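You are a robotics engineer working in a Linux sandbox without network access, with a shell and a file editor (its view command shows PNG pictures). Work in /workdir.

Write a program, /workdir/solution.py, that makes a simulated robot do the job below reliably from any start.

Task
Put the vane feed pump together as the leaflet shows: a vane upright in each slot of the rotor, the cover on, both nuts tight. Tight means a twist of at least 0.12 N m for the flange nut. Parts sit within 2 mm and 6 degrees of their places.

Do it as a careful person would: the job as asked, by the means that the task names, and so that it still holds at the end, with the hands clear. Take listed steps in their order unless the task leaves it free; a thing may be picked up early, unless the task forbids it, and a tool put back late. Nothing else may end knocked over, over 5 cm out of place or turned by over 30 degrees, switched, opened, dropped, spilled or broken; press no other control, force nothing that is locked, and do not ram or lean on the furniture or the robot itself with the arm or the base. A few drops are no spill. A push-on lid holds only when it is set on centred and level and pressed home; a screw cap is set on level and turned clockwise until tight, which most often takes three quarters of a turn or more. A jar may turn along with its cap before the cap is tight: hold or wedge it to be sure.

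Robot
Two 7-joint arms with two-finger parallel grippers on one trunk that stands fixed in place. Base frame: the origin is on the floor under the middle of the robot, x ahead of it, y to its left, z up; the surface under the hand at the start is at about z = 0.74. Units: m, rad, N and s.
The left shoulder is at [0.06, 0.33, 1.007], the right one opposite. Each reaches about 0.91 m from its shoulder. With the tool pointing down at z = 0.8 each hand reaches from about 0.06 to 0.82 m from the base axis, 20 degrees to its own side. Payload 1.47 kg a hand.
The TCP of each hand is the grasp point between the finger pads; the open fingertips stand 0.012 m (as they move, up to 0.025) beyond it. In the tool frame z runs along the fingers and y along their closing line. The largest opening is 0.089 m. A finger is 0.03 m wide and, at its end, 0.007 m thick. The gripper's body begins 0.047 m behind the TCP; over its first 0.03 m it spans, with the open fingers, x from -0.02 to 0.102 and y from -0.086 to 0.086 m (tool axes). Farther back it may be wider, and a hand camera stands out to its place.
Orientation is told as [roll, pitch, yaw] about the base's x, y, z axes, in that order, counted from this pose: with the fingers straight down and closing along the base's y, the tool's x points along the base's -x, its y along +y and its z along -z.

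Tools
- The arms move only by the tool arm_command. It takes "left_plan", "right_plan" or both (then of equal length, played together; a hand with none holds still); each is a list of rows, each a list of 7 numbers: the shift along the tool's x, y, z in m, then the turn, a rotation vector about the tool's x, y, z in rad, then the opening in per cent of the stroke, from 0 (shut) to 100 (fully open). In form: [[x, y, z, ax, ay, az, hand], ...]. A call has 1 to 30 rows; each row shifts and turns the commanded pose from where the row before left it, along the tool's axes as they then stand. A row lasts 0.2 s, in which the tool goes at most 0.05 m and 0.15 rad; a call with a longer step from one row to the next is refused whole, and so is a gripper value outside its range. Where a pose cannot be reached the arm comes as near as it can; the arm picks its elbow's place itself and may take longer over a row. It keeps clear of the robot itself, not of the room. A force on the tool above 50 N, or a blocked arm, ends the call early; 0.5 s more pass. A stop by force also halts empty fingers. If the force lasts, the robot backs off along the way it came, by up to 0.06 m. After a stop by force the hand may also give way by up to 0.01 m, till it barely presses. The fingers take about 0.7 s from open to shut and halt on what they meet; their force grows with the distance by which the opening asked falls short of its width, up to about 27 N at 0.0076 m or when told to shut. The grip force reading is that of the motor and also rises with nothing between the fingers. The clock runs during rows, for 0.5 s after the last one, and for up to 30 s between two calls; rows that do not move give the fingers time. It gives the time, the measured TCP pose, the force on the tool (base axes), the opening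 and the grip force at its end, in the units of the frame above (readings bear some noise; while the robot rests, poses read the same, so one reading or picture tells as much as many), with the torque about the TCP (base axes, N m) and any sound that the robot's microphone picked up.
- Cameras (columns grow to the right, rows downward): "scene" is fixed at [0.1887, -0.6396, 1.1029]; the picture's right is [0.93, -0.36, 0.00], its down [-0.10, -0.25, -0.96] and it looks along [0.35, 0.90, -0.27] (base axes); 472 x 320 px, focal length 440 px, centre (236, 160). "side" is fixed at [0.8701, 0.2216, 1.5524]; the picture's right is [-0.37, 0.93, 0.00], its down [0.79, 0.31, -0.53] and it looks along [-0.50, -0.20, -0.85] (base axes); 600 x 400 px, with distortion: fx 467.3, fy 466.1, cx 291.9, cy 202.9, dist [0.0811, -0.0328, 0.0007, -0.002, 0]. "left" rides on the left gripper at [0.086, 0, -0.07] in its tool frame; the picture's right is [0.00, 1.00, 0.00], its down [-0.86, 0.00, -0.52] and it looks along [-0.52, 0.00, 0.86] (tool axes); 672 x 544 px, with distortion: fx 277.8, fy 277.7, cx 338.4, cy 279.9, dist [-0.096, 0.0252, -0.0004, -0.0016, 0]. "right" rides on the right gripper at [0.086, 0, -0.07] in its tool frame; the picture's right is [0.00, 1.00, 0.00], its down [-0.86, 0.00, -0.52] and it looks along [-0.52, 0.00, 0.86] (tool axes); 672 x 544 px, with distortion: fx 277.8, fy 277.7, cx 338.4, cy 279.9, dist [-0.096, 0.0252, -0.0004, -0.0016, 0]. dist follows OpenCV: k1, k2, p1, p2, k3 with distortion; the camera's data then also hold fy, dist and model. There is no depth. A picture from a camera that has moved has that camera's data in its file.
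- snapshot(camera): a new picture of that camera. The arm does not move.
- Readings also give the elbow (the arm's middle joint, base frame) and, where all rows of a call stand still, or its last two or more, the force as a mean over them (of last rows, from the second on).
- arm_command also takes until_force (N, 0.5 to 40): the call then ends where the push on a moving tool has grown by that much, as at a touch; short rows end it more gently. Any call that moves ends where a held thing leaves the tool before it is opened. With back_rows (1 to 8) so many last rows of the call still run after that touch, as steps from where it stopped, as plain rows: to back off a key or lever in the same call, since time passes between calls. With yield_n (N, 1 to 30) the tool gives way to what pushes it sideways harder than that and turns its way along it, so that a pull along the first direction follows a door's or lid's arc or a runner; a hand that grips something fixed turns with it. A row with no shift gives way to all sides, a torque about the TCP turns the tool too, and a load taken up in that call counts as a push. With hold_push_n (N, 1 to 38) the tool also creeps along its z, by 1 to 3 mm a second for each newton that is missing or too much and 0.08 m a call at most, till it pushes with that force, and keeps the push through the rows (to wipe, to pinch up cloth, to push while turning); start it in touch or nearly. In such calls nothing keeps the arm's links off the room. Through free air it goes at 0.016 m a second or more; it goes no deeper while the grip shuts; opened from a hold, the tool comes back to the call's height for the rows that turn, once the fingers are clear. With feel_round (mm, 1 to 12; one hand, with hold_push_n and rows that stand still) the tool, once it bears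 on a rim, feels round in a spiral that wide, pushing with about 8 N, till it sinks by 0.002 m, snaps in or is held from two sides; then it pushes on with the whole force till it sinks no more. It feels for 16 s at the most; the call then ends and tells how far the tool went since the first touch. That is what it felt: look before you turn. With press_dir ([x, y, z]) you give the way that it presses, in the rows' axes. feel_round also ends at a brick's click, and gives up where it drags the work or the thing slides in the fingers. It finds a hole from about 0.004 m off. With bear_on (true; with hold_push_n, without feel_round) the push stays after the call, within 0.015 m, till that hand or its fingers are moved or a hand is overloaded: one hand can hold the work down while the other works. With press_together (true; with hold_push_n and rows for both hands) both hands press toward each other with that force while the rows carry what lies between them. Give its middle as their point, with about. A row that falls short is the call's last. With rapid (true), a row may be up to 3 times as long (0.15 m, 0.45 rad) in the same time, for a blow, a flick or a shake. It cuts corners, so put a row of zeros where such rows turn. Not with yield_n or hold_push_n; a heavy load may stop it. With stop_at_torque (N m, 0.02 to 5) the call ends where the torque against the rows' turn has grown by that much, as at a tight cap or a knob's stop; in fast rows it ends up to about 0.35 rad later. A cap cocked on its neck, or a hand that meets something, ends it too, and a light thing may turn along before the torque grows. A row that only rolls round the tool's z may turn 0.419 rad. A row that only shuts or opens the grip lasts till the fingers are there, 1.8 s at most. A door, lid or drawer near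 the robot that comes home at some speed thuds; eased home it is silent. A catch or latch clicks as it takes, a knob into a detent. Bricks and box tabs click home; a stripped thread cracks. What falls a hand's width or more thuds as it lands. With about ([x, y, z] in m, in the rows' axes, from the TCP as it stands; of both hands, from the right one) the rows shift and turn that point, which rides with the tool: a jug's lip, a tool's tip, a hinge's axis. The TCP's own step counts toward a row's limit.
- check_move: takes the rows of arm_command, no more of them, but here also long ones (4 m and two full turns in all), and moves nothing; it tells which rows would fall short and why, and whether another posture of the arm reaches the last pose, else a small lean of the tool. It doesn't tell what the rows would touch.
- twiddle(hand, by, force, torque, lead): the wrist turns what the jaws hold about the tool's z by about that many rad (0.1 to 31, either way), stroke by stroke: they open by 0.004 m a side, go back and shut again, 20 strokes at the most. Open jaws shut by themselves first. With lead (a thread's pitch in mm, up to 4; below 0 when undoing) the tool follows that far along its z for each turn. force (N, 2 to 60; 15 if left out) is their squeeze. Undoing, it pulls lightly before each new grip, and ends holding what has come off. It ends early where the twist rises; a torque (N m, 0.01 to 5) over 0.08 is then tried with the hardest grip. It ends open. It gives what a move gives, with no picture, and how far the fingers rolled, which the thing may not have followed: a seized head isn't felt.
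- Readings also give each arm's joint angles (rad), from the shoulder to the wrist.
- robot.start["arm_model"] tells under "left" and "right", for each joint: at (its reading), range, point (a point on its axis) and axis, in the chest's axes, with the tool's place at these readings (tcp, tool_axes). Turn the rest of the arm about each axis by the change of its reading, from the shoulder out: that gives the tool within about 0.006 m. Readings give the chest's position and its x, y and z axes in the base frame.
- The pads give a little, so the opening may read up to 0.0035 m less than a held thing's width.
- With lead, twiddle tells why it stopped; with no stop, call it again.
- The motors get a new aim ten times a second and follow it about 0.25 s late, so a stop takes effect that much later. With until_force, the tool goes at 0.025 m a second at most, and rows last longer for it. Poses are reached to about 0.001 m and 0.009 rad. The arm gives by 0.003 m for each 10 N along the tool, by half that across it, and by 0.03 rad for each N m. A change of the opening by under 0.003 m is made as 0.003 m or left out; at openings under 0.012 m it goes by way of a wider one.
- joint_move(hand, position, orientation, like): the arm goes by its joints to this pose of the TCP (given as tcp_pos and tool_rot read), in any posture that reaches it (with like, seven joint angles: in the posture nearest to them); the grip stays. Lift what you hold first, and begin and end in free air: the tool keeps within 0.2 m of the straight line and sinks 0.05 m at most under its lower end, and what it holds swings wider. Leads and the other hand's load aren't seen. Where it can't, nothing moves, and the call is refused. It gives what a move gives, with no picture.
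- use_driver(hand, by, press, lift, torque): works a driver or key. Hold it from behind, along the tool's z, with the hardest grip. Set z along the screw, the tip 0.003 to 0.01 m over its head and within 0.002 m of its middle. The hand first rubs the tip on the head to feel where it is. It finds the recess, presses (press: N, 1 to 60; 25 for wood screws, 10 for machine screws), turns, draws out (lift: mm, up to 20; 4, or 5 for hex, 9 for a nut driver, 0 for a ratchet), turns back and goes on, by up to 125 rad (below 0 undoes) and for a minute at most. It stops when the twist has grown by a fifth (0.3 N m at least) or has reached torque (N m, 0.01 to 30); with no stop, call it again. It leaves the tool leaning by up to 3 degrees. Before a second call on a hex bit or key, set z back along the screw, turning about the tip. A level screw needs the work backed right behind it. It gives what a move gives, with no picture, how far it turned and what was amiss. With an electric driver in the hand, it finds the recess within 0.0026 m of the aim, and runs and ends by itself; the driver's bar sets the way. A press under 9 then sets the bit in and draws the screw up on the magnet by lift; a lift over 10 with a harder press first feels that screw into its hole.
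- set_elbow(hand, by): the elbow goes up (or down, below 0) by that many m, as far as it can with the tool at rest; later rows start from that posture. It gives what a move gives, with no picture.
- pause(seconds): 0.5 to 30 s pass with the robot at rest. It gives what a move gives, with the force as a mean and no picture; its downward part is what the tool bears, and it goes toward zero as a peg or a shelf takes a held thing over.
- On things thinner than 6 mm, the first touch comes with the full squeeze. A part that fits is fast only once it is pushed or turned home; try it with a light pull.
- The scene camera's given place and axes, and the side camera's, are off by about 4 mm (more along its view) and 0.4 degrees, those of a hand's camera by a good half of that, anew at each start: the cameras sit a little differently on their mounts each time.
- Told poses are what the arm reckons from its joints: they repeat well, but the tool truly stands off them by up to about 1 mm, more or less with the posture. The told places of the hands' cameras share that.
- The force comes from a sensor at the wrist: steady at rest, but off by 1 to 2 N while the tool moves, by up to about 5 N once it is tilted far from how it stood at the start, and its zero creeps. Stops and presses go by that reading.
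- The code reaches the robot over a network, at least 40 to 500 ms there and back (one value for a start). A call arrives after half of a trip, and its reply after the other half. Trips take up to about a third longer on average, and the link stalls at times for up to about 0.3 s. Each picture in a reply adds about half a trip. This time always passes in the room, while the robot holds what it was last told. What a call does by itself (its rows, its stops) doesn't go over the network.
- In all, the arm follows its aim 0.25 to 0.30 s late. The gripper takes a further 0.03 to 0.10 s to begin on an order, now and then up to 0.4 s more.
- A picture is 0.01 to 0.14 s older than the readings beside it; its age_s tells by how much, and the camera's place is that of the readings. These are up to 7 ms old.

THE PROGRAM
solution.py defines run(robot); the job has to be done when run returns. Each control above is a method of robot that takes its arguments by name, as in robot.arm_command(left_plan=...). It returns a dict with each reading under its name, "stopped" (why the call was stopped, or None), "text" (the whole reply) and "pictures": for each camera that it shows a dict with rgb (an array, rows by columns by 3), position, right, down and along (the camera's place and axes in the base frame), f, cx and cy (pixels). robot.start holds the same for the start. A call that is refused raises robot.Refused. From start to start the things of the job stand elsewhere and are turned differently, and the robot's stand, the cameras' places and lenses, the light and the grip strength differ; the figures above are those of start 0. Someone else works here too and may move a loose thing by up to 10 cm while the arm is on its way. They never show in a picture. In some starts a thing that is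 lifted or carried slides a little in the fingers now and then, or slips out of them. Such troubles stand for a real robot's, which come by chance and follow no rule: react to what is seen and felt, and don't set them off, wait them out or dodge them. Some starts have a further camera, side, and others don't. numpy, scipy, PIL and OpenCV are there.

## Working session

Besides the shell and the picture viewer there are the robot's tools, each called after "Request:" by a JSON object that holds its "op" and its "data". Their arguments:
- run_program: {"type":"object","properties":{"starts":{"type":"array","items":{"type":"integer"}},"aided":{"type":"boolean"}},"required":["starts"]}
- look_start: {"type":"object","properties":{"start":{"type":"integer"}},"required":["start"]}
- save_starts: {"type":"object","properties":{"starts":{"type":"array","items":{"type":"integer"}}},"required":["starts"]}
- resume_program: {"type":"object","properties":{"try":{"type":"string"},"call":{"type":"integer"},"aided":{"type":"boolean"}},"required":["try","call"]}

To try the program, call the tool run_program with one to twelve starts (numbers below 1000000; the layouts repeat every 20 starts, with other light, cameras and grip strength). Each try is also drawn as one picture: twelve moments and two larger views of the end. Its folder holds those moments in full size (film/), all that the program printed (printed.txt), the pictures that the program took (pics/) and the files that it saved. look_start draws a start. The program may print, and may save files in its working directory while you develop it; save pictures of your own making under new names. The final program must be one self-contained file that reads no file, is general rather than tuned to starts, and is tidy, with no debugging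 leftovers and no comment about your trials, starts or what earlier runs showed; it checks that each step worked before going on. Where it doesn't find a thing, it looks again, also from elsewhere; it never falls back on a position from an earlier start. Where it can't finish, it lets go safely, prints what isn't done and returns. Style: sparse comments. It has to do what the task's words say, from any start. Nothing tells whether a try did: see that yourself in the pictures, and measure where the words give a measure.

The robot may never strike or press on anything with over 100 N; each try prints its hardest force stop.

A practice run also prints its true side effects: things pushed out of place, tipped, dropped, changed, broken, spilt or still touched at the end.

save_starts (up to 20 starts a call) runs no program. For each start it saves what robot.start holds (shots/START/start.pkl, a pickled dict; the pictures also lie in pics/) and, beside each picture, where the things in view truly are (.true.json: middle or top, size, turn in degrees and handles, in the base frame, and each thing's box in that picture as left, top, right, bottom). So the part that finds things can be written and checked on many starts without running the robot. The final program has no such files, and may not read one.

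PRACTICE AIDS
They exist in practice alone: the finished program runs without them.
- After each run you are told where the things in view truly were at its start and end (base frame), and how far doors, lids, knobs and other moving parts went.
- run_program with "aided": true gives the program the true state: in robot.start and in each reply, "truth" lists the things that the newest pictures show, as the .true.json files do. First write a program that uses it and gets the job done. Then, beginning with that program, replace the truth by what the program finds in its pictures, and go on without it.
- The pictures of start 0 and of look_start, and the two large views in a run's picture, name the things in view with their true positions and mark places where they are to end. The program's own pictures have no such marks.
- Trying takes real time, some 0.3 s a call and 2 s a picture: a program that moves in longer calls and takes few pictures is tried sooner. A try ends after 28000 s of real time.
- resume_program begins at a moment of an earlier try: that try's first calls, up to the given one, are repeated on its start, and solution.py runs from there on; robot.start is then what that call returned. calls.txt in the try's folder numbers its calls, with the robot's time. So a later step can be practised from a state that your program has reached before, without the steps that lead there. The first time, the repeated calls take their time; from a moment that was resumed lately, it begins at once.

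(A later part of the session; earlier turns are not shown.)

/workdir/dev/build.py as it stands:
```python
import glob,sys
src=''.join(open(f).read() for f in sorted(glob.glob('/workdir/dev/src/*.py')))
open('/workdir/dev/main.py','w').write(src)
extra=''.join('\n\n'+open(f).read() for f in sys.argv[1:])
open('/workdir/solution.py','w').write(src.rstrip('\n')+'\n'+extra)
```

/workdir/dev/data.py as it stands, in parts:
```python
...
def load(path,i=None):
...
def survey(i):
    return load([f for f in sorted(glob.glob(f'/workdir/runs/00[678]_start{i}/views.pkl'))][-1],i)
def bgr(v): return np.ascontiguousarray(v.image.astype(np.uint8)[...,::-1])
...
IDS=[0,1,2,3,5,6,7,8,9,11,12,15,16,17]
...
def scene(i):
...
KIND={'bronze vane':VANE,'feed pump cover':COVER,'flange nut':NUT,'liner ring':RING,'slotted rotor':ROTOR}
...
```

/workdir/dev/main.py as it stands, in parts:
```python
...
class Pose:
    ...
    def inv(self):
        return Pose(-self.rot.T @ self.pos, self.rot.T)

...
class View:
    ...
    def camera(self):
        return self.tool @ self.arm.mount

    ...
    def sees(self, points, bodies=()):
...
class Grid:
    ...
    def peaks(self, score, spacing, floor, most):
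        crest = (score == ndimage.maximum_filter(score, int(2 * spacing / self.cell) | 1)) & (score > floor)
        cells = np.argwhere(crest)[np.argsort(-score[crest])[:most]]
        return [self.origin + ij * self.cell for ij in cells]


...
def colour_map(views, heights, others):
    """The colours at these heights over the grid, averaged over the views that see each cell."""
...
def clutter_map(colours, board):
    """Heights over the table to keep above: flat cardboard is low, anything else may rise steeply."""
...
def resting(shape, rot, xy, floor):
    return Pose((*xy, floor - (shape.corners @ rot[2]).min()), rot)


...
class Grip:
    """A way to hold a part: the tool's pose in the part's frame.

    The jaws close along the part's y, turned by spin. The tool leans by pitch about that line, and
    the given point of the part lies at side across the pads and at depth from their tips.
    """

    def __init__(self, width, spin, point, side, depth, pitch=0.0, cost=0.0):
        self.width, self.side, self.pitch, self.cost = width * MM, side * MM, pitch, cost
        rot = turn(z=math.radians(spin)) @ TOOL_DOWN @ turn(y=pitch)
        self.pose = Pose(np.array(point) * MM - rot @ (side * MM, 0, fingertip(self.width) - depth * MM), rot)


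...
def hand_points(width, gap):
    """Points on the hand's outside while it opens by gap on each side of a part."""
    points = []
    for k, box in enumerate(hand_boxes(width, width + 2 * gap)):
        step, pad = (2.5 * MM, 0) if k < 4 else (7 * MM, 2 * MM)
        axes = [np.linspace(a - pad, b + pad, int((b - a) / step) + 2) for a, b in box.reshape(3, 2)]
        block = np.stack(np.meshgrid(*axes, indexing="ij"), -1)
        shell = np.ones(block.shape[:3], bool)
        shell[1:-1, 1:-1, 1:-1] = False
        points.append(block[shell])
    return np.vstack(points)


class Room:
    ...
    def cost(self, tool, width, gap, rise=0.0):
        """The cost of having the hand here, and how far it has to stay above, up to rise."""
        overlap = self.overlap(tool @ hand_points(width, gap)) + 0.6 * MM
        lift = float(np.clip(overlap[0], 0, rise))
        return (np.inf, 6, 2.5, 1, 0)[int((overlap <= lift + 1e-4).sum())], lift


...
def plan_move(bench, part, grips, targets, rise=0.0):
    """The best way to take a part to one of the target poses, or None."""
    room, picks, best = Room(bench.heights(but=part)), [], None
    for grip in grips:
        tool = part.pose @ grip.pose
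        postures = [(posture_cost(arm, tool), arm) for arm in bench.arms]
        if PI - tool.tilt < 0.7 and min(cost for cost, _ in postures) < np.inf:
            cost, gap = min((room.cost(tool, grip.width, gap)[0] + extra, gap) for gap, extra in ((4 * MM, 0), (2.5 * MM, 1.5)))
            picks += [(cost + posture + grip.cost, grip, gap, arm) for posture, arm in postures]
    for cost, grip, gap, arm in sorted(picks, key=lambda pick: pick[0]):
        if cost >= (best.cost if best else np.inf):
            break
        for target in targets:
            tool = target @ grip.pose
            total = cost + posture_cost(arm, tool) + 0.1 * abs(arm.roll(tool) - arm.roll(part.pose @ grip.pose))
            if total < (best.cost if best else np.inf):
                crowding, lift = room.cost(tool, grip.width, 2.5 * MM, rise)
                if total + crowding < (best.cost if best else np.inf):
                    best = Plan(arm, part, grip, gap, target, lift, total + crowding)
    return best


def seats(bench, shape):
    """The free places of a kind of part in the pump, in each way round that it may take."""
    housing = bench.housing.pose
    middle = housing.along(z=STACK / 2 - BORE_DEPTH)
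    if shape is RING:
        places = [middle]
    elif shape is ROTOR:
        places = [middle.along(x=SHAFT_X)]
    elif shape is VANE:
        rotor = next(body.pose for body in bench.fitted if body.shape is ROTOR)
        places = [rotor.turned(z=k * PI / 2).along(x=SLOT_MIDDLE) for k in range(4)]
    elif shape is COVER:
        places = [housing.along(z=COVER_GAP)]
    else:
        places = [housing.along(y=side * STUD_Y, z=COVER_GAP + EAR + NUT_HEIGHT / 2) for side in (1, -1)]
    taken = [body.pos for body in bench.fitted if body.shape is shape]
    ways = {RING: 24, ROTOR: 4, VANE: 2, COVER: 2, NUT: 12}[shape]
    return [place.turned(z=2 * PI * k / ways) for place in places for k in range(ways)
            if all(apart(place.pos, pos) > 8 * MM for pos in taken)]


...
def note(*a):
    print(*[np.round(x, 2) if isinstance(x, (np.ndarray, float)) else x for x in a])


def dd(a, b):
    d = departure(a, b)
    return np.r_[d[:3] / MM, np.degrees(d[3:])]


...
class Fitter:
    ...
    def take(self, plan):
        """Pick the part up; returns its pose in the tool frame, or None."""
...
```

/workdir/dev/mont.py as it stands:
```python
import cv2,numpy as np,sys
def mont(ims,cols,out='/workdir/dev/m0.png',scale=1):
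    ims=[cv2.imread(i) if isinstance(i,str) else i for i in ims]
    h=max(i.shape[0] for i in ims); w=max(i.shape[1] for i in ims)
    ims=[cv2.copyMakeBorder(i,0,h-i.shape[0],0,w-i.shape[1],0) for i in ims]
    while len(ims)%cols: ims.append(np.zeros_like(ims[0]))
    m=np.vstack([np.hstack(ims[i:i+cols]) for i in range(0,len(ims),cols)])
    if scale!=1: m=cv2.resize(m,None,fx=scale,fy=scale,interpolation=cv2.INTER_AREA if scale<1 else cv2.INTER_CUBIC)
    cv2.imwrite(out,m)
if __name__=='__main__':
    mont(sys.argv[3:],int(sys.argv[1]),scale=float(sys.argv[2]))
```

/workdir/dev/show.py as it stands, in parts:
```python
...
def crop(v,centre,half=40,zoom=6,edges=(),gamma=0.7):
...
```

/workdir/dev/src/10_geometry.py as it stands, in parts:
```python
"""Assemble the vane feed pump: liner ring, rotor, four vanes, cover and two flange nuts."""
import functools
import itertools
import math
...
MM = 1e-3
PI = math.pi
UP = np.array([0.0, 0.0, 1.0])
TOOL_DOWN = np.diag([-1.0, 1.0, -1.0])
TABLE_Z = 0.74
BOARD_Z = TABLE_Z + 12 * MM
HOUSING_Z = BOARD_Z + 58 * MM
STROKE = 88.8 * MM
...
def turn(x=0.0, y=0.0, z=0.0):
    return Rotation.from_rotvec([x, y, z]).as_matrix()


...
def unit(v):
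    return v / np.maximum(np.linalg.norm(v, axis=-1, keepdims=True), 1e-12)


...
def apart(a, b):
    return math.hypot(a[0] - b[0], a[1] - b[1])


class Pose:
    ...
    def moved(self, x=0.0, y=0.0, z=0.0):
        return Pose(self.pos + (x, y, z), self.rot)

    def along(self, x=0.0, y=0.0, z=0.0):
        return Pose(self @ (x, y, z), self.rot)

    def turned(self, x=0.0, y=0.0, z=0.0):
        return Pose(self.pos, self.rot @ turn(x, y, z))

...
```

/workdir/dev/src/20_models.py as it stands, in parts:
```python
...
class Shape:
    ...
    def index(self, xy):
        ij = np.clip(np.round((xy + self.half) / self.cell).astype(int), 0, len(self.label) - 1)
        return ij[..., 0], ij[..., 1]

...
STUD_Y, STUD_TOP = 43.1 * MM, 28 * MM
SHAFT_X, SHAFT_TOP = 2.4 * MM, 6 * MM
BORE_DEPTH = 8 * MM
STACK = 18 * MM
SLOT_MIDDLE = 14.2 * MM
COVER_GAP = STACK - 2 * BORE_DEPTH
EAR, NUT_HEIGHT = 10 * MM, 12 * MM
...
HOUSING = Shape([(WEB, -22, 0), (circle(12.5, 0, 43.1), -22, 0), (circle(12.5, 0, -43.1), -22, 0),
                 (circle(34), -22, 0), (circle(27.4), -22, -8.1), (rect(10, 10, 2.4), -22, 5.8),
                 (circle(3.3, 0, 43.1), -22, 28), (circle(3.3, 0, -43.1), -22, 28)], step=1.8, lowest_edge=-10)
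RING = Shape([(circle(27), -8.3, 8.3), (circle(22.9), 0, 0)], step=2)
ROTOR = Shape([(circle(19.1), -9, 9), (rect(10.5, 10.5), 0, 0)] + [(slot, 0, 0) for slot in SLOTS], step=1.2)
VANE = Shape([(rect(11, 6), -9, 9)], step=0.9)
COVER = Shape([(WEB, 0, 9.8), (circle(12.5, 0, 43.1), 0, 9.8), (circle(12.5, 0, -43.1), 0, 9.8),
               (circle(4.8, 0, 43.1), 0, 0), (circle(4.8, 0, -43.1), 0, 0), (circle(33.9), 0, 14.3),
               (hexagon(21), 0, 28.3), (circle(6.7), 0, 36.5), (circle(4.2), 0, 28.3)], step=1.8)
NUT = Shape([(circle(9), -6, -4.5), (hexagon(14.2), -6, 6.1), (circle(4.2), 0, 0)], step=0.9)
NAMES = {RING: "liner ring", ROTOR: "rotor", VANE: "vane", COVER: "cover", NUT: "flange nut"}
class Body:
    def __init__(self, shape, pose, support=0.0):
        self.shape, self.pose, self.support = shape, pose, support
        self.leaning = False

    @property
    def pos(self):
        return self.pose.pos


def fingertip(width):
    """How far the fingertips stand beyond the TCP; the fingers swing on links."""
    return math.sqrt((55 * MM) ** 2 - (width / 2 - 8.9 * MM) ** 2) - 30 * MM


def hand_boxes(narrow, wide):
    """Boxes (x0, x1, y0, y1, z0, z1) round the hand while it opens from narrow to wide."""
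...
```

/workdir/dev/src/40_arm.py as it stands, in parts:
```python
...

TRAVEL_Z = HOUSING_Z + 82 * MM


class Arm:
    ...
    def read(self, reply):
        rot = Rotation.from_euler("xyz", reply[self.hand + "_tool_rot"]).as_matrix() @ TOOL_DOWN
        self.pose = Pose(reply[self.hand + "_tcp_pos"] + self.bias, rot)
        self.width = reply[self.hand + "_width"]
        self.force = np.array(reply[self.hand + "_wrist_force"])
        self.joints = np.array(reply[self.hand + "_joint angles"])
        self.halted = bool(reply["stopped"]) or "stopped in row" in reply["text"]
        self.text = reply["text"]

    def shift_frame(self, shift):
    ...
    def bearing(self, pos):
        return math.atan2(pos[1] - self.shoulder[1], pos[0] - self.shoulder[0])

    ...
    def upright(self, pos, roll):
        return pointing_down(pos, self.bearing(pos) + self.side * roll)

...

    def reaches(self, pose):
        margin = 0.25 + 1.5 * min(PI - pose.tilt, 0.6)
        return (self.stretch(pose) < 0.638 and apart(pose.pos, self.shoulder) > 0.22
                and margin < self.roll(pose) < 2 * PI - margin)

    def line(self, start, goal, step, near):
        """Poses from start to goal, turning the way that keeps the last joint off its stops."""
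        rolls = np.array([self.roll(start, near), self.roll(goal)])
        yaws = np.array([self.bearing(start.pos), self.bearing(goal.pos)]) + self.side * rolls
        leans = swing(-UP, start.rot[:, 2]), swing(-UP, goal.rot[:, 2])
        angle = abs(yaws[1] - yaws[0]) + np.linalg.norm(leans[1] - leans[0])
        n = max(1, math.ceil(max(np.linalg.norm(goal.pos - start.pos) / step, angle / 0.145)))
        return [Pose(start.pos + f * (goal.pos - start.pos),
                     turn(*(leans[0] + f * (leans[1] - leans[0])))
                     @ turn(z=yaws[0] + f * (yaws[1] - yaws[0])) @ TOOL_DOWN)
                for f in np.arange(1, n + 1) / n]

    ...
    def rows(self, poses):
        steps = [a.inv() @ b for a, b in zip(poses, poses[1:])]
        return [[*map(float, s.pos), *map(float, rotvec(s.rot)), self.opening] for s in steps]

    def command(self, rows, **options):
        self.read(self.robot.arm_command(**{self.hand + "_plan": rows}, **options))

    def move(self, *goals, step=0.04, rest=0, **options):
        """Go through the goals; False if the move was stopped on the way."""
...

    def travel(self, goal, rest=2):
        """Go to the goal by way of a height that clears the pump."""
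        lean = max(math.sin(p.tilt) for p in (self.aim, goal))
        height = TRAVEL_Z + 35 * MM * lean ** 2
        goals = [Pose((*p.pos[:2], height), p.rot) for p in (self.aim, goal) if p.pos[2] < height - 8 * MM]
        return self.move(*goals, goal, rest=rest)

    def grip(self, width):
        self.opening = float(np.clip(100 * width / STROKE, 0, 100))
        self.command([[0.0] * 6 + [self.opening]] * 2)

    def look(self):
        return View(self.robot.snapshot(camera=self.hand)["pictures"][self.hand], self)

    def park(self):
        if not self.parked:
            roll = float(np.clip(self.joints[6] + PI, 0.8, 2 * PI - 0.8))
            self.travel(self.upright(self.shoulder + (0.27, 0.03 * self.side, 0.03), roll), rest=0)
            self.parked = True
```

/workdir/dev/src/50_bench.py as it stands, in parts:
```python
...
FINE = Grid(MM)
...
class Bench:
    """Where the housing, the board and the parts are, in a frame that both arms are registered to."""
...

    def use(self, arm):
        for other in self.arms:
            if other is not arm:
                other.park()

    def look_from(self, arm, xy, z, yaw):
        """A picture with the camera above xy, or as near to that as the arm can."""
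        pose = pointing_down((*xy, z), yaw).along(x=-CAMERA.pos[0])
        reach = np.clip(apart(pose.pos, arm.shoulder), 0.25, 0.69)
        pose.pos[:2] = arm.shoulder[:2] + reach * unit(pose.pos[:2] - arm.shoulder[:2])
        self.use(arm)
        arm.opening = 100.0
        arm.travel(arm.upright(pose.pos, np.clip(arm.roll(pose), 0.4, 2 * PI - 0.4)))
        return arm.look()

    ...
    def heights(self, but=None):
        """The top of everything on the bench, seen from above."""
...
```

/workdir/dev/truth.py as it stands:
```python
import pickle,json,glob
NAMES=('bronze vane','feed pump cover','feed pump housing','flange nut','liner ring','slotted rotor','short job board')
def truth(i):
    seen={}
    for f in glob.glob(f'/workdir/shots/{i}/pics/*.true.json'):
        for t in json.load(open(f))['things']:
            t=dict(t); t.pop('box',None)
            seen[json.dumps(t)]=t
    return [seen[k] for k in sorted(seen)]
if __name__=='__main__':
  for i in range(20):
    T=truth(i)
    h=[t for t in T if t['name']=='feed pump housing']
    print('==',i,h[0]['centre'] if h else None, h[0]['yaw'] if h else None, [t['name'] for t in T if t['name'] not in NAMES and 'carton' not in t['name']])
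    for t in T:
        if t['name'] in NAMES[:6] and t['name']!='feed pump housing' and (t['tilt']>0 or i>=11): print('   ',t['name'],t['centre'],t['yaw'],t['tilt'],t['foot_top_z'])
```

View /workdir/runs/013_start2/film.png

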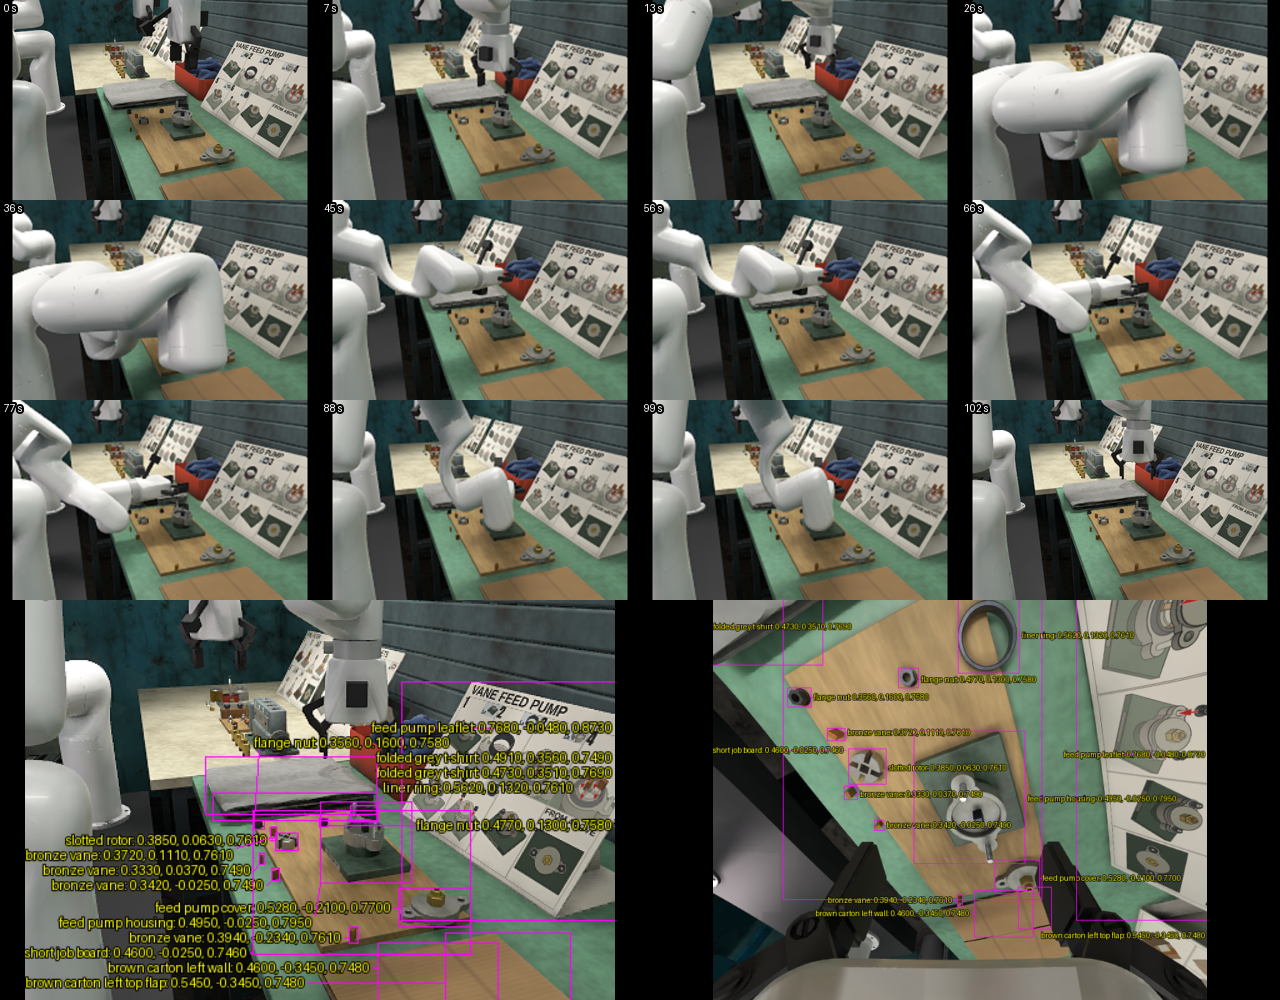

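```bash
cd /workdir/dev && python3 - <<'EOF'
p='src/40_arm.py'; s=open(p).read()
s=s.replace('''TRAVEL_Z = HOUSING_Z + 82 * MM
''','''TRAVEL_Z = HOUSING_Z + 82 * MM
SWING_Z = HOUSING_Z + 0.17
''')
s=s.replace('''        self.text = reply["text"]
''','''        self.text = reply["text"]
''')
a=s.index("    def reaches(self, pose):"); b=s.index("    def line(self")
s=s[:a]+'''    def slew(self, pose):
        """How far a level tool points away from the line of the arm, positive across the body."""
        heading = math.atan2(pose.rot[1, 2], pose.rot[0, 2])
        return -self.side * ((heading - self.bearing(pose.pos) + PI) % (2 * PI) - PI)

    def effort(self, pose):
        """A cost for the posture that this pose needs; infinite if it is out of reach."""
        lean, stretch, distance = PI - pose.tilt, self.stretch(pose), apart(pose.pos, self.shoulder)
        if lean > 1.2:
            slew = self.slew(pose)
            able = 0.45 < abs(slew) < 1.25 and (slew > 0 or distance > 0.53)
            cost = 4 * abs(abs(slew) - 0.9)
        else:
            cost = 0.15 * abs(self.roll(pose) - PI)
            able = lean < 0.7 and abs(self.roll(pose) - PI) < PI - 0.25 - 1.5 * lean and distance > 0.22
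        return cost + 25 * max(stretch - 0.57, 0) if able and stretch < 0.638 else np.inf

'''+s[b:]
a=s.index("    def travel(self"); b=s.index("    def look(self")
s=s[:a]+'''    def travel(self, goal, rest=2):
        """Go to the goal by way of a height that clears the pump."""
        lean = max(math.sin(p.tilt) for p in (self.aim, goal))
        height = TRAVEL_Z + 35 * MM * lean ** 2
        goals = [Pose((*p.pos[:2], height), p.rot) for p in (self.aim, goal) if p.pos[2] < height - 8 * MM]
        return self.move(*goals, goal, rest=rest)

    def creep(self, goal, force=5):
        """Go slowly to the goal or to a touch; False at a touch."""
        return self.move(goal, step=3 * MM, until_force=force)

    def descend(self, goal, height, force=5):
        """Come straight down on the goal, taking out at this height what the arm strays sideways."""
        if not self.creep(goal.moved(z=height), force):
            return False
        return self.creep(goal.moved(*(goal.pos - self.pose.pos)[:2]), force)

    def feel(self, push):
        self.command(self.rows([self.aim] * 3), hold_push_n=push, feel_round=3)
        self.aim = Pose(self.pose.pos, self.aim.rot)

    def repose(self, pose, like):
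        """Change over to the posture nearest to these joint angles, high above the bench."""
        angles = Rotation.from_matrix(pose.rot @ TOOL_DOWN).as_euler("xyz")
        try:
            self.read(self.robot.joint_move(hand=self.hand, position=(pose.pos - self.bias).tolist(),
                                            orientation=angles.tolist(), like=[float(q) for q in like]))
        except self.robot.Refused as e:
            note("refused", str(e)[:300])
            return False
        self.aim = self.pose
        note("repose", self.joints, dd(pose, self.pose), self.halted)
        return not self.halted

    def turn_level(self, pose):
        """Bring the tool level above the pose, with the wrist on top so that the forearm stays high."""
        way, azimuth = np.sign(self.slew(pose)), -self.side * self.bearing(pose.pos)
        like = [azimuth + 0.3 * way, 1.0, -0.8 * way, 2.0, 2.3 * way, 1.95, -2.5 * way]
        high = Pose((*pose.pos[:2], SWING_Z), pose.rot)
        return self.repose(high.turned(y=-0.05), like) and self.joints[5] > 0.3

    def turn_down(self, roll=PI):
        """Bring the tool to point down, in the arm's plainest posture."""
        pose = self.upright((*self.aim.pos[:2], SWING_Z), roll)
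        self.move(Pose(pose.pos, self.aim.rot))
        if not self.repose(pose, [-self.side * self.bearing(pose.pos), 0.2, 0.0, 1.7, 0.0, 1.4, roll - PI]):
            self.move(pose)

    def open(self, width):
        """Ask for this opening from the next move on."""
        self.opening = float(np.clip(100 * width / STROKE, 0, 100))

    def grip(self, width):
        self.open(width)
        self.command(self.rows([self.aim] * 3))

'''+s[b:]
open(p,'w').write(s)

p='src/20_models.py'; s=open(p).read()
s=s.replace('''        self.leaning = False

    @property
    def pos(self):
        return self.pose.pos
''','''        self.leaning, self.failed = False, []

    @property
    def pos(self):
        return self.pose.pos

    @property
    def top(self):
        return (self.pose @ self.shape.corners)[:, 2].max()

    @property
    def lying(self):
        return abs(self.pose.tilt - PI / 2) < 0.7
''')
s=s.replace("SLOT_MIDDLE = 14.2 * MM","SLOT_MIDDLE = 14.1 * MM")
open(p,'w').write(s)
EOF
cat > src/60_plan.py <<'EOF'
# ---------------------------------------------------------------- grasps

def stance(part):
    """The frame that grips refer to: the part's own, squared up if it lies on its side."""
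    pose = part.pose
    if not part.lying:
        return pose
    axis = unit(pose.rot[:, 2] * (1, 1, 0))
    across = np.cross(UP, axis)
    wide = part.shape is VANE and abs(pose.rot[2, 1]) > abs(pose.rot[2, 0])
    return Pose(pose.pos, np.c_[across, UP, axis] if wide else np.c_[-UP, across, axis])


class Grip:
    """A way to hold a part: the tool's pose in the part's frame.

    The hand comes from the z of facing, closes along its y and leans by pitch about that line.
    The given point of the part lies at side across the pads and at depth from their tips (all in mm).
    """

    def __init__(self, width, facing, point, side, depth, pitch=0.0, cost=0.0):
        self.width, self.cost = width * MM, cost
        rot = facing @ TOOL_DOWN @ turn(y=pitch)
        self.pose = Pose(np.array(point) * MM - rot @ (side * MM, 0, fingertip(self.width) - depth * MM), rot)


def grips_from_above(shape, pitches=(0.0,)):
    """Grips on the upper end of an upright part; each table lists choices with their costs."""
    spins = {RING: [(54, a, 0) for a in range(0, 360, 15)],
             ROTOR: [(38.6, a + b, 1.0 * (b > 0)) for a in range(0, 360, 90) for b in (0, 25, 45, 65)],
             VANE: [(6, 0, 0), (6, 180, 0), (11, 90, 3), (11, 270, 3)],
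             COVER: [(22, a, 0) for a in range(0, 360, 60)],
             NUT: [(14.2, a + b, 0.2 * abs(b)) for a in range(0, 360, 60) for b in (0, -14, 14)]}[shape]
    depths = {RING: [(7.5, 0), (5.5, 1)], ROTOR: [(7, 0), (5, 1)], VANE: [(7.5, 0), (6, 0.5), (4.5, 1.5)],
              COVER: [(11, 0), (8, 1)], NUT: [(7, 0), (5, 1.5)]}[shape]
    sides = {VANE: [(4, 0), (9, 0.3), (-4, 0.5), (-9, 0.8), (13, 2), (-13, 2.5)],
             NUT: [(0, 0), (7, 0.7), (-7, 1), (11, 2), (-11, 2.3), (13, 4), (-13, 4.3)]}.get(shape, [(0, 0)])
    if any(pitches):
        sides = [(0, 0), (10, 1), (-10, 1)]
    top = (0, 0, {COVER: 28.3, NUT: 6}.get(shape, 9))
    return [Grip(width, turn(z=math.radians(spin)), top, side, depth, pitch, a + b + c + 4 * abs(pitch))
            for (width, spin, a), (depth, b), (side, c), pitch in itertools.product(spins, depths, sides, pitches)]


def grips_as_it_lies(part, sides, crosswise=False):
    """Grips from above on a part that lies on its side; a side is told from the part's nearer end."""
    size = np.ptp(part.shape.corners, axis=0) / MM
    flat, grips = stance(part).rot.T, []
    heading = math.atan2(flat[2, 1], flat[2, 0])
    for quarter in range(0, 4, 1 if crosswise else 2):
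        facing = flat @ turn(z=heading + quarter * PI / 2)
        length, width, height = size @ np.abs(facing)
        grips += [Grip(width, facing, (0, 0, 0), side - np.sign(side) * length / 2, min(height / 2 - 1.3, 6), cost=cost)
                  for side, cost in sides]
    return grips


@functools.lru_cache(None)
def hand_points(width, gap):
    """Points on the hand's outside while it opens by gap on each side of a part."""
    points = []
    for k, box in enumerate(hand_boxes(width, width + 2 * gap)):
        step, pad = (2.5 * MM, 0) if k < 4 else (7 * MM, 2 * MM)
        axes = [np.linspace(a - pad, b + pad, int((b - a) / step) + 2) for a, b in box.reshape(3, 2)]
        block = np.stack(np.meshgrid(*axes, indexing="ij"), -1)
        shell = np.ones(block.shape[:3], bool)
        shell[1:-1, 1:-1, 1:-1] = False
        points.append(block[shell])
    return np.vstack(points)


class Room:
    """How much room the hand has, from a height map grown sideways by several margins (mm)."""
    MARGINS = (1, 2, 3, 5)

    def __init__(self, heights):
        self.maps = [cv2.dilate(heights, cv2.getStructuringElement(cv2.MORPH_ELLIPSE, (2 * m + 1,) * 2))
                     for m in self.MARGINS]

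    def cost(self, tool, width, gap, rise=0.0):
        """The cost of having the hand here, and how far it has to stay above, up to rise."""
        points = tool @ hand_points(width, gap)
        cells = FINE.index(points)
        overlap = np.array([(heights[cells] - points[:, 2]).max() for heights in self.maps]) + 0.4 * MM
        lift = float(np.clip(overlap[0], 0, rise))
        return (np.inf, 6, 2.5, 1, 0)[int((overlap <= lift + 1e-4).sum())], lift


@dataclasses.dataclass
class Plan:
    """Take the part with this grip, the fingers opened by gap, and let it go lift above the target."""
    arm: Arm
    part: Body
    grip: Grip
    gap: float
    target: Pose = None
    lift: float = 0.0
    cost: float = np.inf


def posture_cost(arm, tool):
    return max(arm.effort(tool), arm.effort(tool.moved(z=max(0.02, TRAVEL_Z - tool.pos[2]))))


def ways_to_take(bench, room, part, grips):
    for grip in grips:
        tool = stance(part) @ grip.pose
        postures = [posture_cost(arm, tool) if tool.tilt > 2.2 else np.inf for arm in bench.arms]
        if min(postures) < np.inf:
            crowding, gap = min((room.cost(tool, grip.width, gap)[0] + cost, gap)
                                for gap, cost in ((4 * MM, 0), (2.5 * MM, 1.5)))
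            for arm, posture in zip(bench.arms, postures):
                history = sum(4 * (old.arm is arm) + 3 for old in part.failed
                              if np.linalg.norm(old.grip.pose.rot - grip.pose.rot) < 0.3)
                yield Plan(arm, part, grip, gap, cost=crowding + posture + grip.cost + history + 0.7 * arm.parked)


def plan_move(bench, part, grips, targets, rise=0.0):
    """The best way to take a part to one of the target poses, or None."""
    room, best, least = Room(bench.heights(but=part)), None, np.inf
    for plan in sorted(ways_to_take(bench, room, part, grips), key=lambda plan: plan.cost):
        arm, grip = plan.arm, plan.grip
        if plan.cost >= least:
            break
        roll = arm.roll(stance(part) @ grip.pose)
        for target in targets:
            tool = target @ grip.pose
            cost = plan.cost + posture_cost(arm, tool) + 0.1 * abs(arm.roll(tool) - roll)
            if cost < least:
                crowding, lift = room.cost(tool, grip.width, 2.5 * MM, rise)
                if cost + crowding < least:
                    least = cost + crowding
                    best = dataclasses.replace(plan, target=target, lift=lift, cost=least)
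    return best


def seats(bench, shape):
    """The free places of a kind of part in the pump, in each way round that it may take."""
    housing = bench.housing.pose
    middle = housing.along(z=STACK / 2 - BORE_DEPTH)
    if shape is RING:
        places = [middle]
    elif shape is ROTOR:
        places = [middle.along(x=SHAFT_X)]
    elif shape is VANE:
        places = [bench.fitted_part(ROTOR).pose.turned(z=k * PI / 2).along(x=SLOT_MIDDLE) for k in range(4)]
    elif shape is COVER:
        places = [housing.along(z=COVER_GAP)]
    else:
        places = [housing.along(y=side * STUD_Y, z=COVER_GAP + EAR + NUT_HEIGHT / 2) for side in (1, -1)]
    taken = [body.pos for body in bench.fitted if body.shape is shape]
    ways = {RING: 24, ROTOR: 4, VANE: 2, COVER: 2, NUT: 12}[shape]
    return [place.turned(z=2 * PI * k / ways) for place in places for k in range(ways)
            if all(apart(place.pos, pos) > 8 * MM for pos in taken)]


def perches(bench, shape):
    """Places to stand a small part on top of the pump, which is high enough for a level hand."""
    if shape is VANE:
        base, spots = bench.fitted_part(ROTOR).pose, [(13.3, 45 + 90 * k, 9) for k in range(4)]
    else:
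        base, spots = bench.housing.pose.along(z=COVER_GAP), [(23.5, a, 14.3) for a in (-30, 0, 30, 150, 180, 210)]
    points = [base @ (turn(z=math.radians(a)) @ (r * MM, 0, z * MM)) for r, a, z in spots]
    return [resting(shape, rot, point[:2], point[2]) for point in points for rot in spins(360, 10)
            if all(apart(point, body.pos) > 15 * MM for body in bench.loose if body.top > HOUSING_Z)]


def clearings(bench, part, rot):
    """The part, turned about the vertical from rot, at the most open places on the board."""
    space = ndimage.distance_transform_edt(np.abs(bench.heights(but=part) - BOARD_Z) < MM) * FINE.cell
    places = [xy for xy in FINE.peaks(space, 25 * MM, min(part.shape.radius + 8 * MM, 0.9 * space.max()), 4)]
    return [resting(part.shape, spin @ rot, xy, BOARD_Z) for xy in places for spin in spins(360, 30)]


def plan_fit(bench, part):
    if part.pose.tilt < 0.8:
        rise = {ROTOR: 9 * MM, VANE: 10 * MM}.get(part.shape, 0.0)
        return plan_move(bench, part, grips_from_above(part.shape), seats(bench, part.shape), rise)


def plan_stand(bench, part):
    """Take a lying part so that one end sticks out beside the pads, and stand it on that end."""
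    if part.lying and part.shape in (VANE, NUT):
        sides = [(-22, 0), (-25, 0.5), (-27.5, 2)] if part.shape is VANE else [(-20.5, 0)]
        grips, targets = grips_as_it_lies(part, sides), perches(bench, part.shape)
        plans = [plan_move(bench, part, grips[:len(sides)], targets)]
        if part.shape is VANE:
            plans.append(plan_move(bench, part, grips[len(sides):], [t.turned(x=PI) for t in targets]))
        return cheapest(plans)


def plan_shift(bench, part):
    """Take a part out of a tight spot in whatever way it can be held, and put it in the open."""
    if part.lying:
        grips = grips_as_it_lies(part, [(0, 0), (18, 1), (-18, 1), (22, 3), (-22, 3)], crosswise=True)
        return plan_move(bench, part, grips, clearings(bench, part, stance(part).rot))
    grips = grips_from_above(part.shape) + grips_from_above(part.shape, (-0.55, -0.3, 0.3, 0.55))
    return plan_move(bench, part, grips, clearings(bench, part, np.eye(3)), 4 * MM)


def cheapest(plans):
    return min(filter(None, plans), key=lambda plan: plan.cost, default=None)


EOF
python3 - <<'EOF'
p='/workdir/dev/src/10_geometry.py'; s=open(p).read()
s=s.replace("import functools\n","import dataclasses\nimport functools\n")
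open(p,'w').write(s)
p='/workdir/dev/src/50_bench.py'; s=open(p).read()
s=s.replace('''    def use(self, arm):''','''    def fitted_part(self, shape):
        return next(body for body in self.fitted if body.shape is shape)

    def use(self, arm):''')
s=s.replace("arm.opening = 100.0","arm.open(STROKE)")
open(p,'w').write(s)
EOF
cat > t_plan.py <<'EOF'
from data import *
import sys
F=pickle.load(open('found.pkl','rb'))
def bench_of(i):
    arms,V=scene(i); a=arms['left']; vs=[v for v in V if v.tag[:3] in('sur','hou')]
    b=Bench.__new__(Bench); b.arms=[arms['right'],arms['left']]; b.housing=Body(HOUSING,Pose(a.H.pos)); b.board=Pose((*a.B.pos[:2],BOARD_Z),a.B.pose.rot); b.fitted=[]
    b.loose=[Body(KIND[k],p) for k,p in F[i]]
    b.clutter,_=clutter_map(colour_map(vs,TABLE_Z+3*MM,b.fixed),b.board)
    return b
if __name__=='__main__':
  for i in IDS:
    b=bench_of(i); out=[]; t=time.time()
    for shape in (RING,ROTOR,VANE,VANE,VANE,VANE,COVER,NUT,NUT):
        T=seats(b,shape); part=[p for p in b.loose if p.shape is shape][0]; s=NAMES[shape].split()[-1][:2]
        for k in range(4):
            p=plan_fit(b,part)
            if p: s+=f" {p.arm.hand[0]}{p.cost:.1f}"; break
            p=plan_stand(b,part); w='STAND'
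            if not p: p=plan_shift(b,part); w='SHIFT'
            if not p: s+=f' NONE t{math.degrees(part.pose.tilt):.0f}'; break
            s+=f" {w}:{p.arm.hand[0]}{p.cost:.1f}"+(f"/{p.arm.slew(p.target@p.grip.pose):.1f}" if w=='STAND' else '')
            part.pose=p.target if p.target.tilt<2.5 else p.target.turned(x=PI)
        out.append(s)
        b.loose.remove(part); b.fitted.append(Body(shape,p.target if p else T[0]))
    print(i,round(time.time()-t,1),'; '.join(out))
EOF
python3 build.py && python3 t_plan.py
```

```text
0 1.0 ri l0.1; ro r0.3; va l0.2; va r0.6; va l2.5; va r2.6; co r0.2; nu NONE t99; nu l1.1
1 1.7 ri l0.0; ro r0.3; va l0.2; va l0.5; va r0.3; va r0.4; co r0.2; nu SHIFT:l6.1 SHIFT:l0.1 SHIFT:l0.1 SHIFT:l0.1; nu r1.1Traceback (most recent call last):
  File "/workdir/dev/t_plan.py", line 12, in <module>
    b=bench_of(i); out=[]; t=time.time()
  File "/workdir/dev/t_plan.py", line 5, in bench_of
    arms,V=scene(i); a=arms['left']; vs=[v for v in V if v.tag[:3] in('sur','hou')]
           ~~~~~^^^
  File "/workdir/dev/data.py", line 38, in scene
    for h,a in arms.items(): a.mount,H,B=_cal[i,h]; a.H=Body(HOUSING,H); a.B=Body(BOARD,B); a.wood=wood_colour([v for v in V if v.arm is a and v.tag[:3] in('sur','hou')],B,[a.H,Body(PLATE,H)])
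                                                                                                   ~~~~~~~~~~~^^^^^^^^^^^^^^^^^^^^^^^^^^^^^^^^^^^^^^^^^^^^^^^^^^^^^^^^^^^^^^^^^^^^^^^^^^^^^^^^^^
  File "/workdir/dev/main.py", line 527, in wood_colour
    return np.median(np.vstack([sample(v.hues, v.project(points[v.sees(points, others)])) for v in views]), axis=0)
                     ~~~~~~~~~^^^^^^^^^^^^^^^^^^^^^^^^^^^^^^^^^^^^^^^^^^^^^^^^^^^^^^^^^^^^^^^^^^^^^^^^^^^^
    return _nx.concatenate(arrs, 0, dtype=dtype, casting=casting)
           ~~~~~~~~~~~~~~~^^^^^^^^^^^^^^^^^^^^^^^^^^^^^^^^^^^^^^^
ValueError: need at least one array to concatenate
```

```bash
cd /workdir/dev && sed -i 's/00\[678\]_start/00[67]_start/' data.py && python3 - <<'EOF'
p='/workdir/dev/src/60_plan.py'; s=open(p).read()
s=s.replace('''    heading = math.atan2(flat[2, 1], flat[2, 0])
''','''    heading = math.atan2(-flat[1, 2], -flat[0, 2]) if False else 0
''') if False else s
s=s.replace('''    flat, grips = stance(part).rot.T, []
    heading = math.atan2(flat[2, 1], flat[2, 0])
    for quarter in range(0, 4, 1 if crosswise else 2):
        facing = flat @ turn(z=heading + quarter * PI / 2)
''','''    rot, grips = stance(part).rot, []
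    foot_first = rot.T @ turn(z=math.atan2(-rot[1, 2], -rot[0, 2]))
    for quarter in range(0, 4, 1 if crosswise else 2):
        facing = foot_first @ turn(z=quarter * PI / 2)
''')
s=s.replace("a side is told from the part's nearer end","each side tells where the part's outer end is")
open(p,'w').write(s)
EOF
python3 build.py && python3 t_plan.py
```

```text
0 1.0 ri l0.1; ro r0.3; va l0.2; va r0.6; va l2.5; va r2.6; co r0.2; nu NONE t99; nu l1.1
1 1.6 ri l0.0; ro r0.3; va l0.2; va l0.5; va r0.3; va r0.4; co r0.2; nu SHIFT:l6.1 STAND:l0.2/-0.9 r2.8; nu r1.1
2 1.4 ri l0.0; ro l0.2; va l0.2; va r0.3; va r1.7; va r1.8; co r0.3; nu l1.1; nu l1.1
3 1.4 ri l0.0; ro r0.3; va l0.2; va l0.2; va l0.2; va r2.0; co r0.3; nu r1.1; nu r3.2
5 1.3 ri l0.1; ro r0.3; va l0.2; va r0.3; va r0.5; va r1.9; co r0.9; nu r1.0; nu r1.1
6 1.2 ri l0.1; ro l0.3; va l0.4; va r2.4; va r2.4; va r6.3; co l0.3; nu r3.0; nu l1.0
7 1.4 ri r0.1; ro r0.3; va r0.3; va STAND:r0.8/-0.9 r0.3; va r0.2; va r0.3; co r0.1; nu r1.1; nu l5.7
8 1.3 ri l0.3; ro r0.5; va r0.6; va r0.2; va r0.3; va r0.3; co r1.6; nu l1.9; nu r1.1
9 1.3 ri l0.1; ro r0.2; va l0.2; va r1.5; va NONE t90; va l1.8; co l0.3; nu r2.4; nu l1.1
11 2.4 ri l0.1; ro l0.4; va r0.2; va r1.7; va STAND:r0.7/-0.9 r0.4; va l0.5; co l0.1; nu SHIFT:l7.1 r1.1; nu l1.0
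12 1.5 ri l0.2; ro r0.3; va l0.2; va r0.2; va NONE t90; va r0.3; co r0.3; nu l1.0; nu r1.0
15 2.4 ri l0.0; ro r0.3; va r0.2; va r1.7; va l0.5; va SHIFT:l3.0 SHIFT:l0.0 SHIFT:l0.0 SHIFT:l0.0; co r0.2; nu l1.1; nu r1.1
16 1.5 ri l0.3; ro l2.5; va SHIFT:l1.7 STAND:l0.3/-0.9 r0.4; va r0.1; va r0.3; va r1.9; co r0.1; nu r1.1; nu r2.9
17 1.2 ri l0.1; ro l0.4; va r0.2; va r0.3; va l1.9; va l2.4; co l0.1; nu STAND:r0.8/-0.9 l2.8; nu NONE t99
```

```bash
cd /workdir/dev && cat > t_x.py <<'EOF'
from t_plan import *
ims=[]
for i in (0,1,9,12,15,17,11,7,16):
    b=bench_of(i); arms,V=scene(i)
    for part in b.loose:
        if part.lying or (i in(11,7) and part.shape is NUT and part.pos[2]<.75):
            loc=(b.board.inv()@part.pose); ax=part.pose.rot[:,2]
            print(i,NAMES[part.shape],'H',b.housing.pos[:2],'local',loc.pos*1000,'beyond',(np.abs(loc.pos[:2])-[.11,.21])*1000,'axis',ax,'x',part.pose.rot[:,0])
            vs=sorted([v for v in V if v.sees(part.pos[None])[0]],key=lambda v:np.linalg.norm(v.camera.pos-part.pos))
            im=crop(vs[0],part.pos,40,2.6,[part]); h=b.heights(); ij=np.array(FINE.index(part.pos))
            m=h[ij[0]-52:ij[0]+52,ij[1]-52:ij[1]+52][::-1,::-1]; m=cv2.applyColorMap(np.clip((m-.74)*7000,0,255).astype('uint8'),cv2.COLORMAP_TURBO)
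            im=np.hstack([im,cv2.resize(m,None,fx=2,fy=2,interpolation=0)]); cv2.putText(im,str(i),(4,16),0,0.6,(0,255,255),2); ims.append(im)
mont(ims,3)
EOF
python3 t_x.py
```

```text
0 flange nut H [0.55 0.08] local [130.13  80.12  -3.77] beyond [  20.13 -129.88] axis [ 0.98 -0.08 -0.16] x [0.08 1.   0.  ]
1 flange nut H [ 0.49 -0.03] local [128.82  47.65  -3.94] beyond [  18.82 -162.35] axis [ 0.99 -0.03 -0.16] x [ 0.03  1.   -0.  ]
9 vane H [0.49 0.03] local [ -65.95 -220.45   -6.03] beyond [-44.05  10.45] axis [0.18 0.98 0.  ] x [ 0.  0. -1.]
12 vane H [0.49 0.03] local [ -43.31 -230.08   -8.66] beyond [-66.69  20.08] axis [-0.31 -0.95 -0.  ] x [ 0.95 -0.31 -0.  ]
15 vane H [ 0.45 -0.03] local [-126.64  192.67   -9.46] beyond [ 16.64 -17.33] axis [ 0.9  -0.44  0.  ] x [ 0.44  0.9  -0.  ]
17 flange nut H [0.55 0.08] local [-125.87 -191.8    -4.13] beyond [ 15.87 -18.2 ] axis [-0.98  0.16 -0.16] x [-0.16 -0.99  0.  ]
17 flange nut H [0.55 0.08] local [ -65.9  -223.54   -4.32] beyond [-44.1   13.54] axis [-0.06 -0.99 -0.16] x [ 1.   -0.07  0.  ]
11 flange nut H [0.45 0.08] local [ -92.69 -224.34   -5.63] beyond [-17.31  14.34] axis [0. 0. 1.] x [ 0.56  0.83 -0.  ]
11 vane H [0.45 0.08] local [-121.72  -21.88   -9.03] beyond [  11.72 -188.12] axis [ 1.   -0.03  0.  ] x [ 0.03  1.   -0.  ]
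7 flange nut H [ 0.55 -0.03] local [-125.86  123.66   -6.21] beyond [ 15.86 -86.34] axis [ 0. -0.  1.] x [ 0.85  0.53 -0.  ]
7 vane H [ 0.55 -0.03] local [-123.07 -148.4    -8.95] beyond [ 13.07 -61.6 ] axis [ 0.97 -0.26 -0.  ] x [ 0.26  0.97 -0.  ]
16 vane H [ 0.6  -0.03] local [136.81  67.22  -9.21] beyond [  26.81 -142.78] axis [ 0.95 -0.32  0.  ] x [0.32 0.95 0.  ]
```

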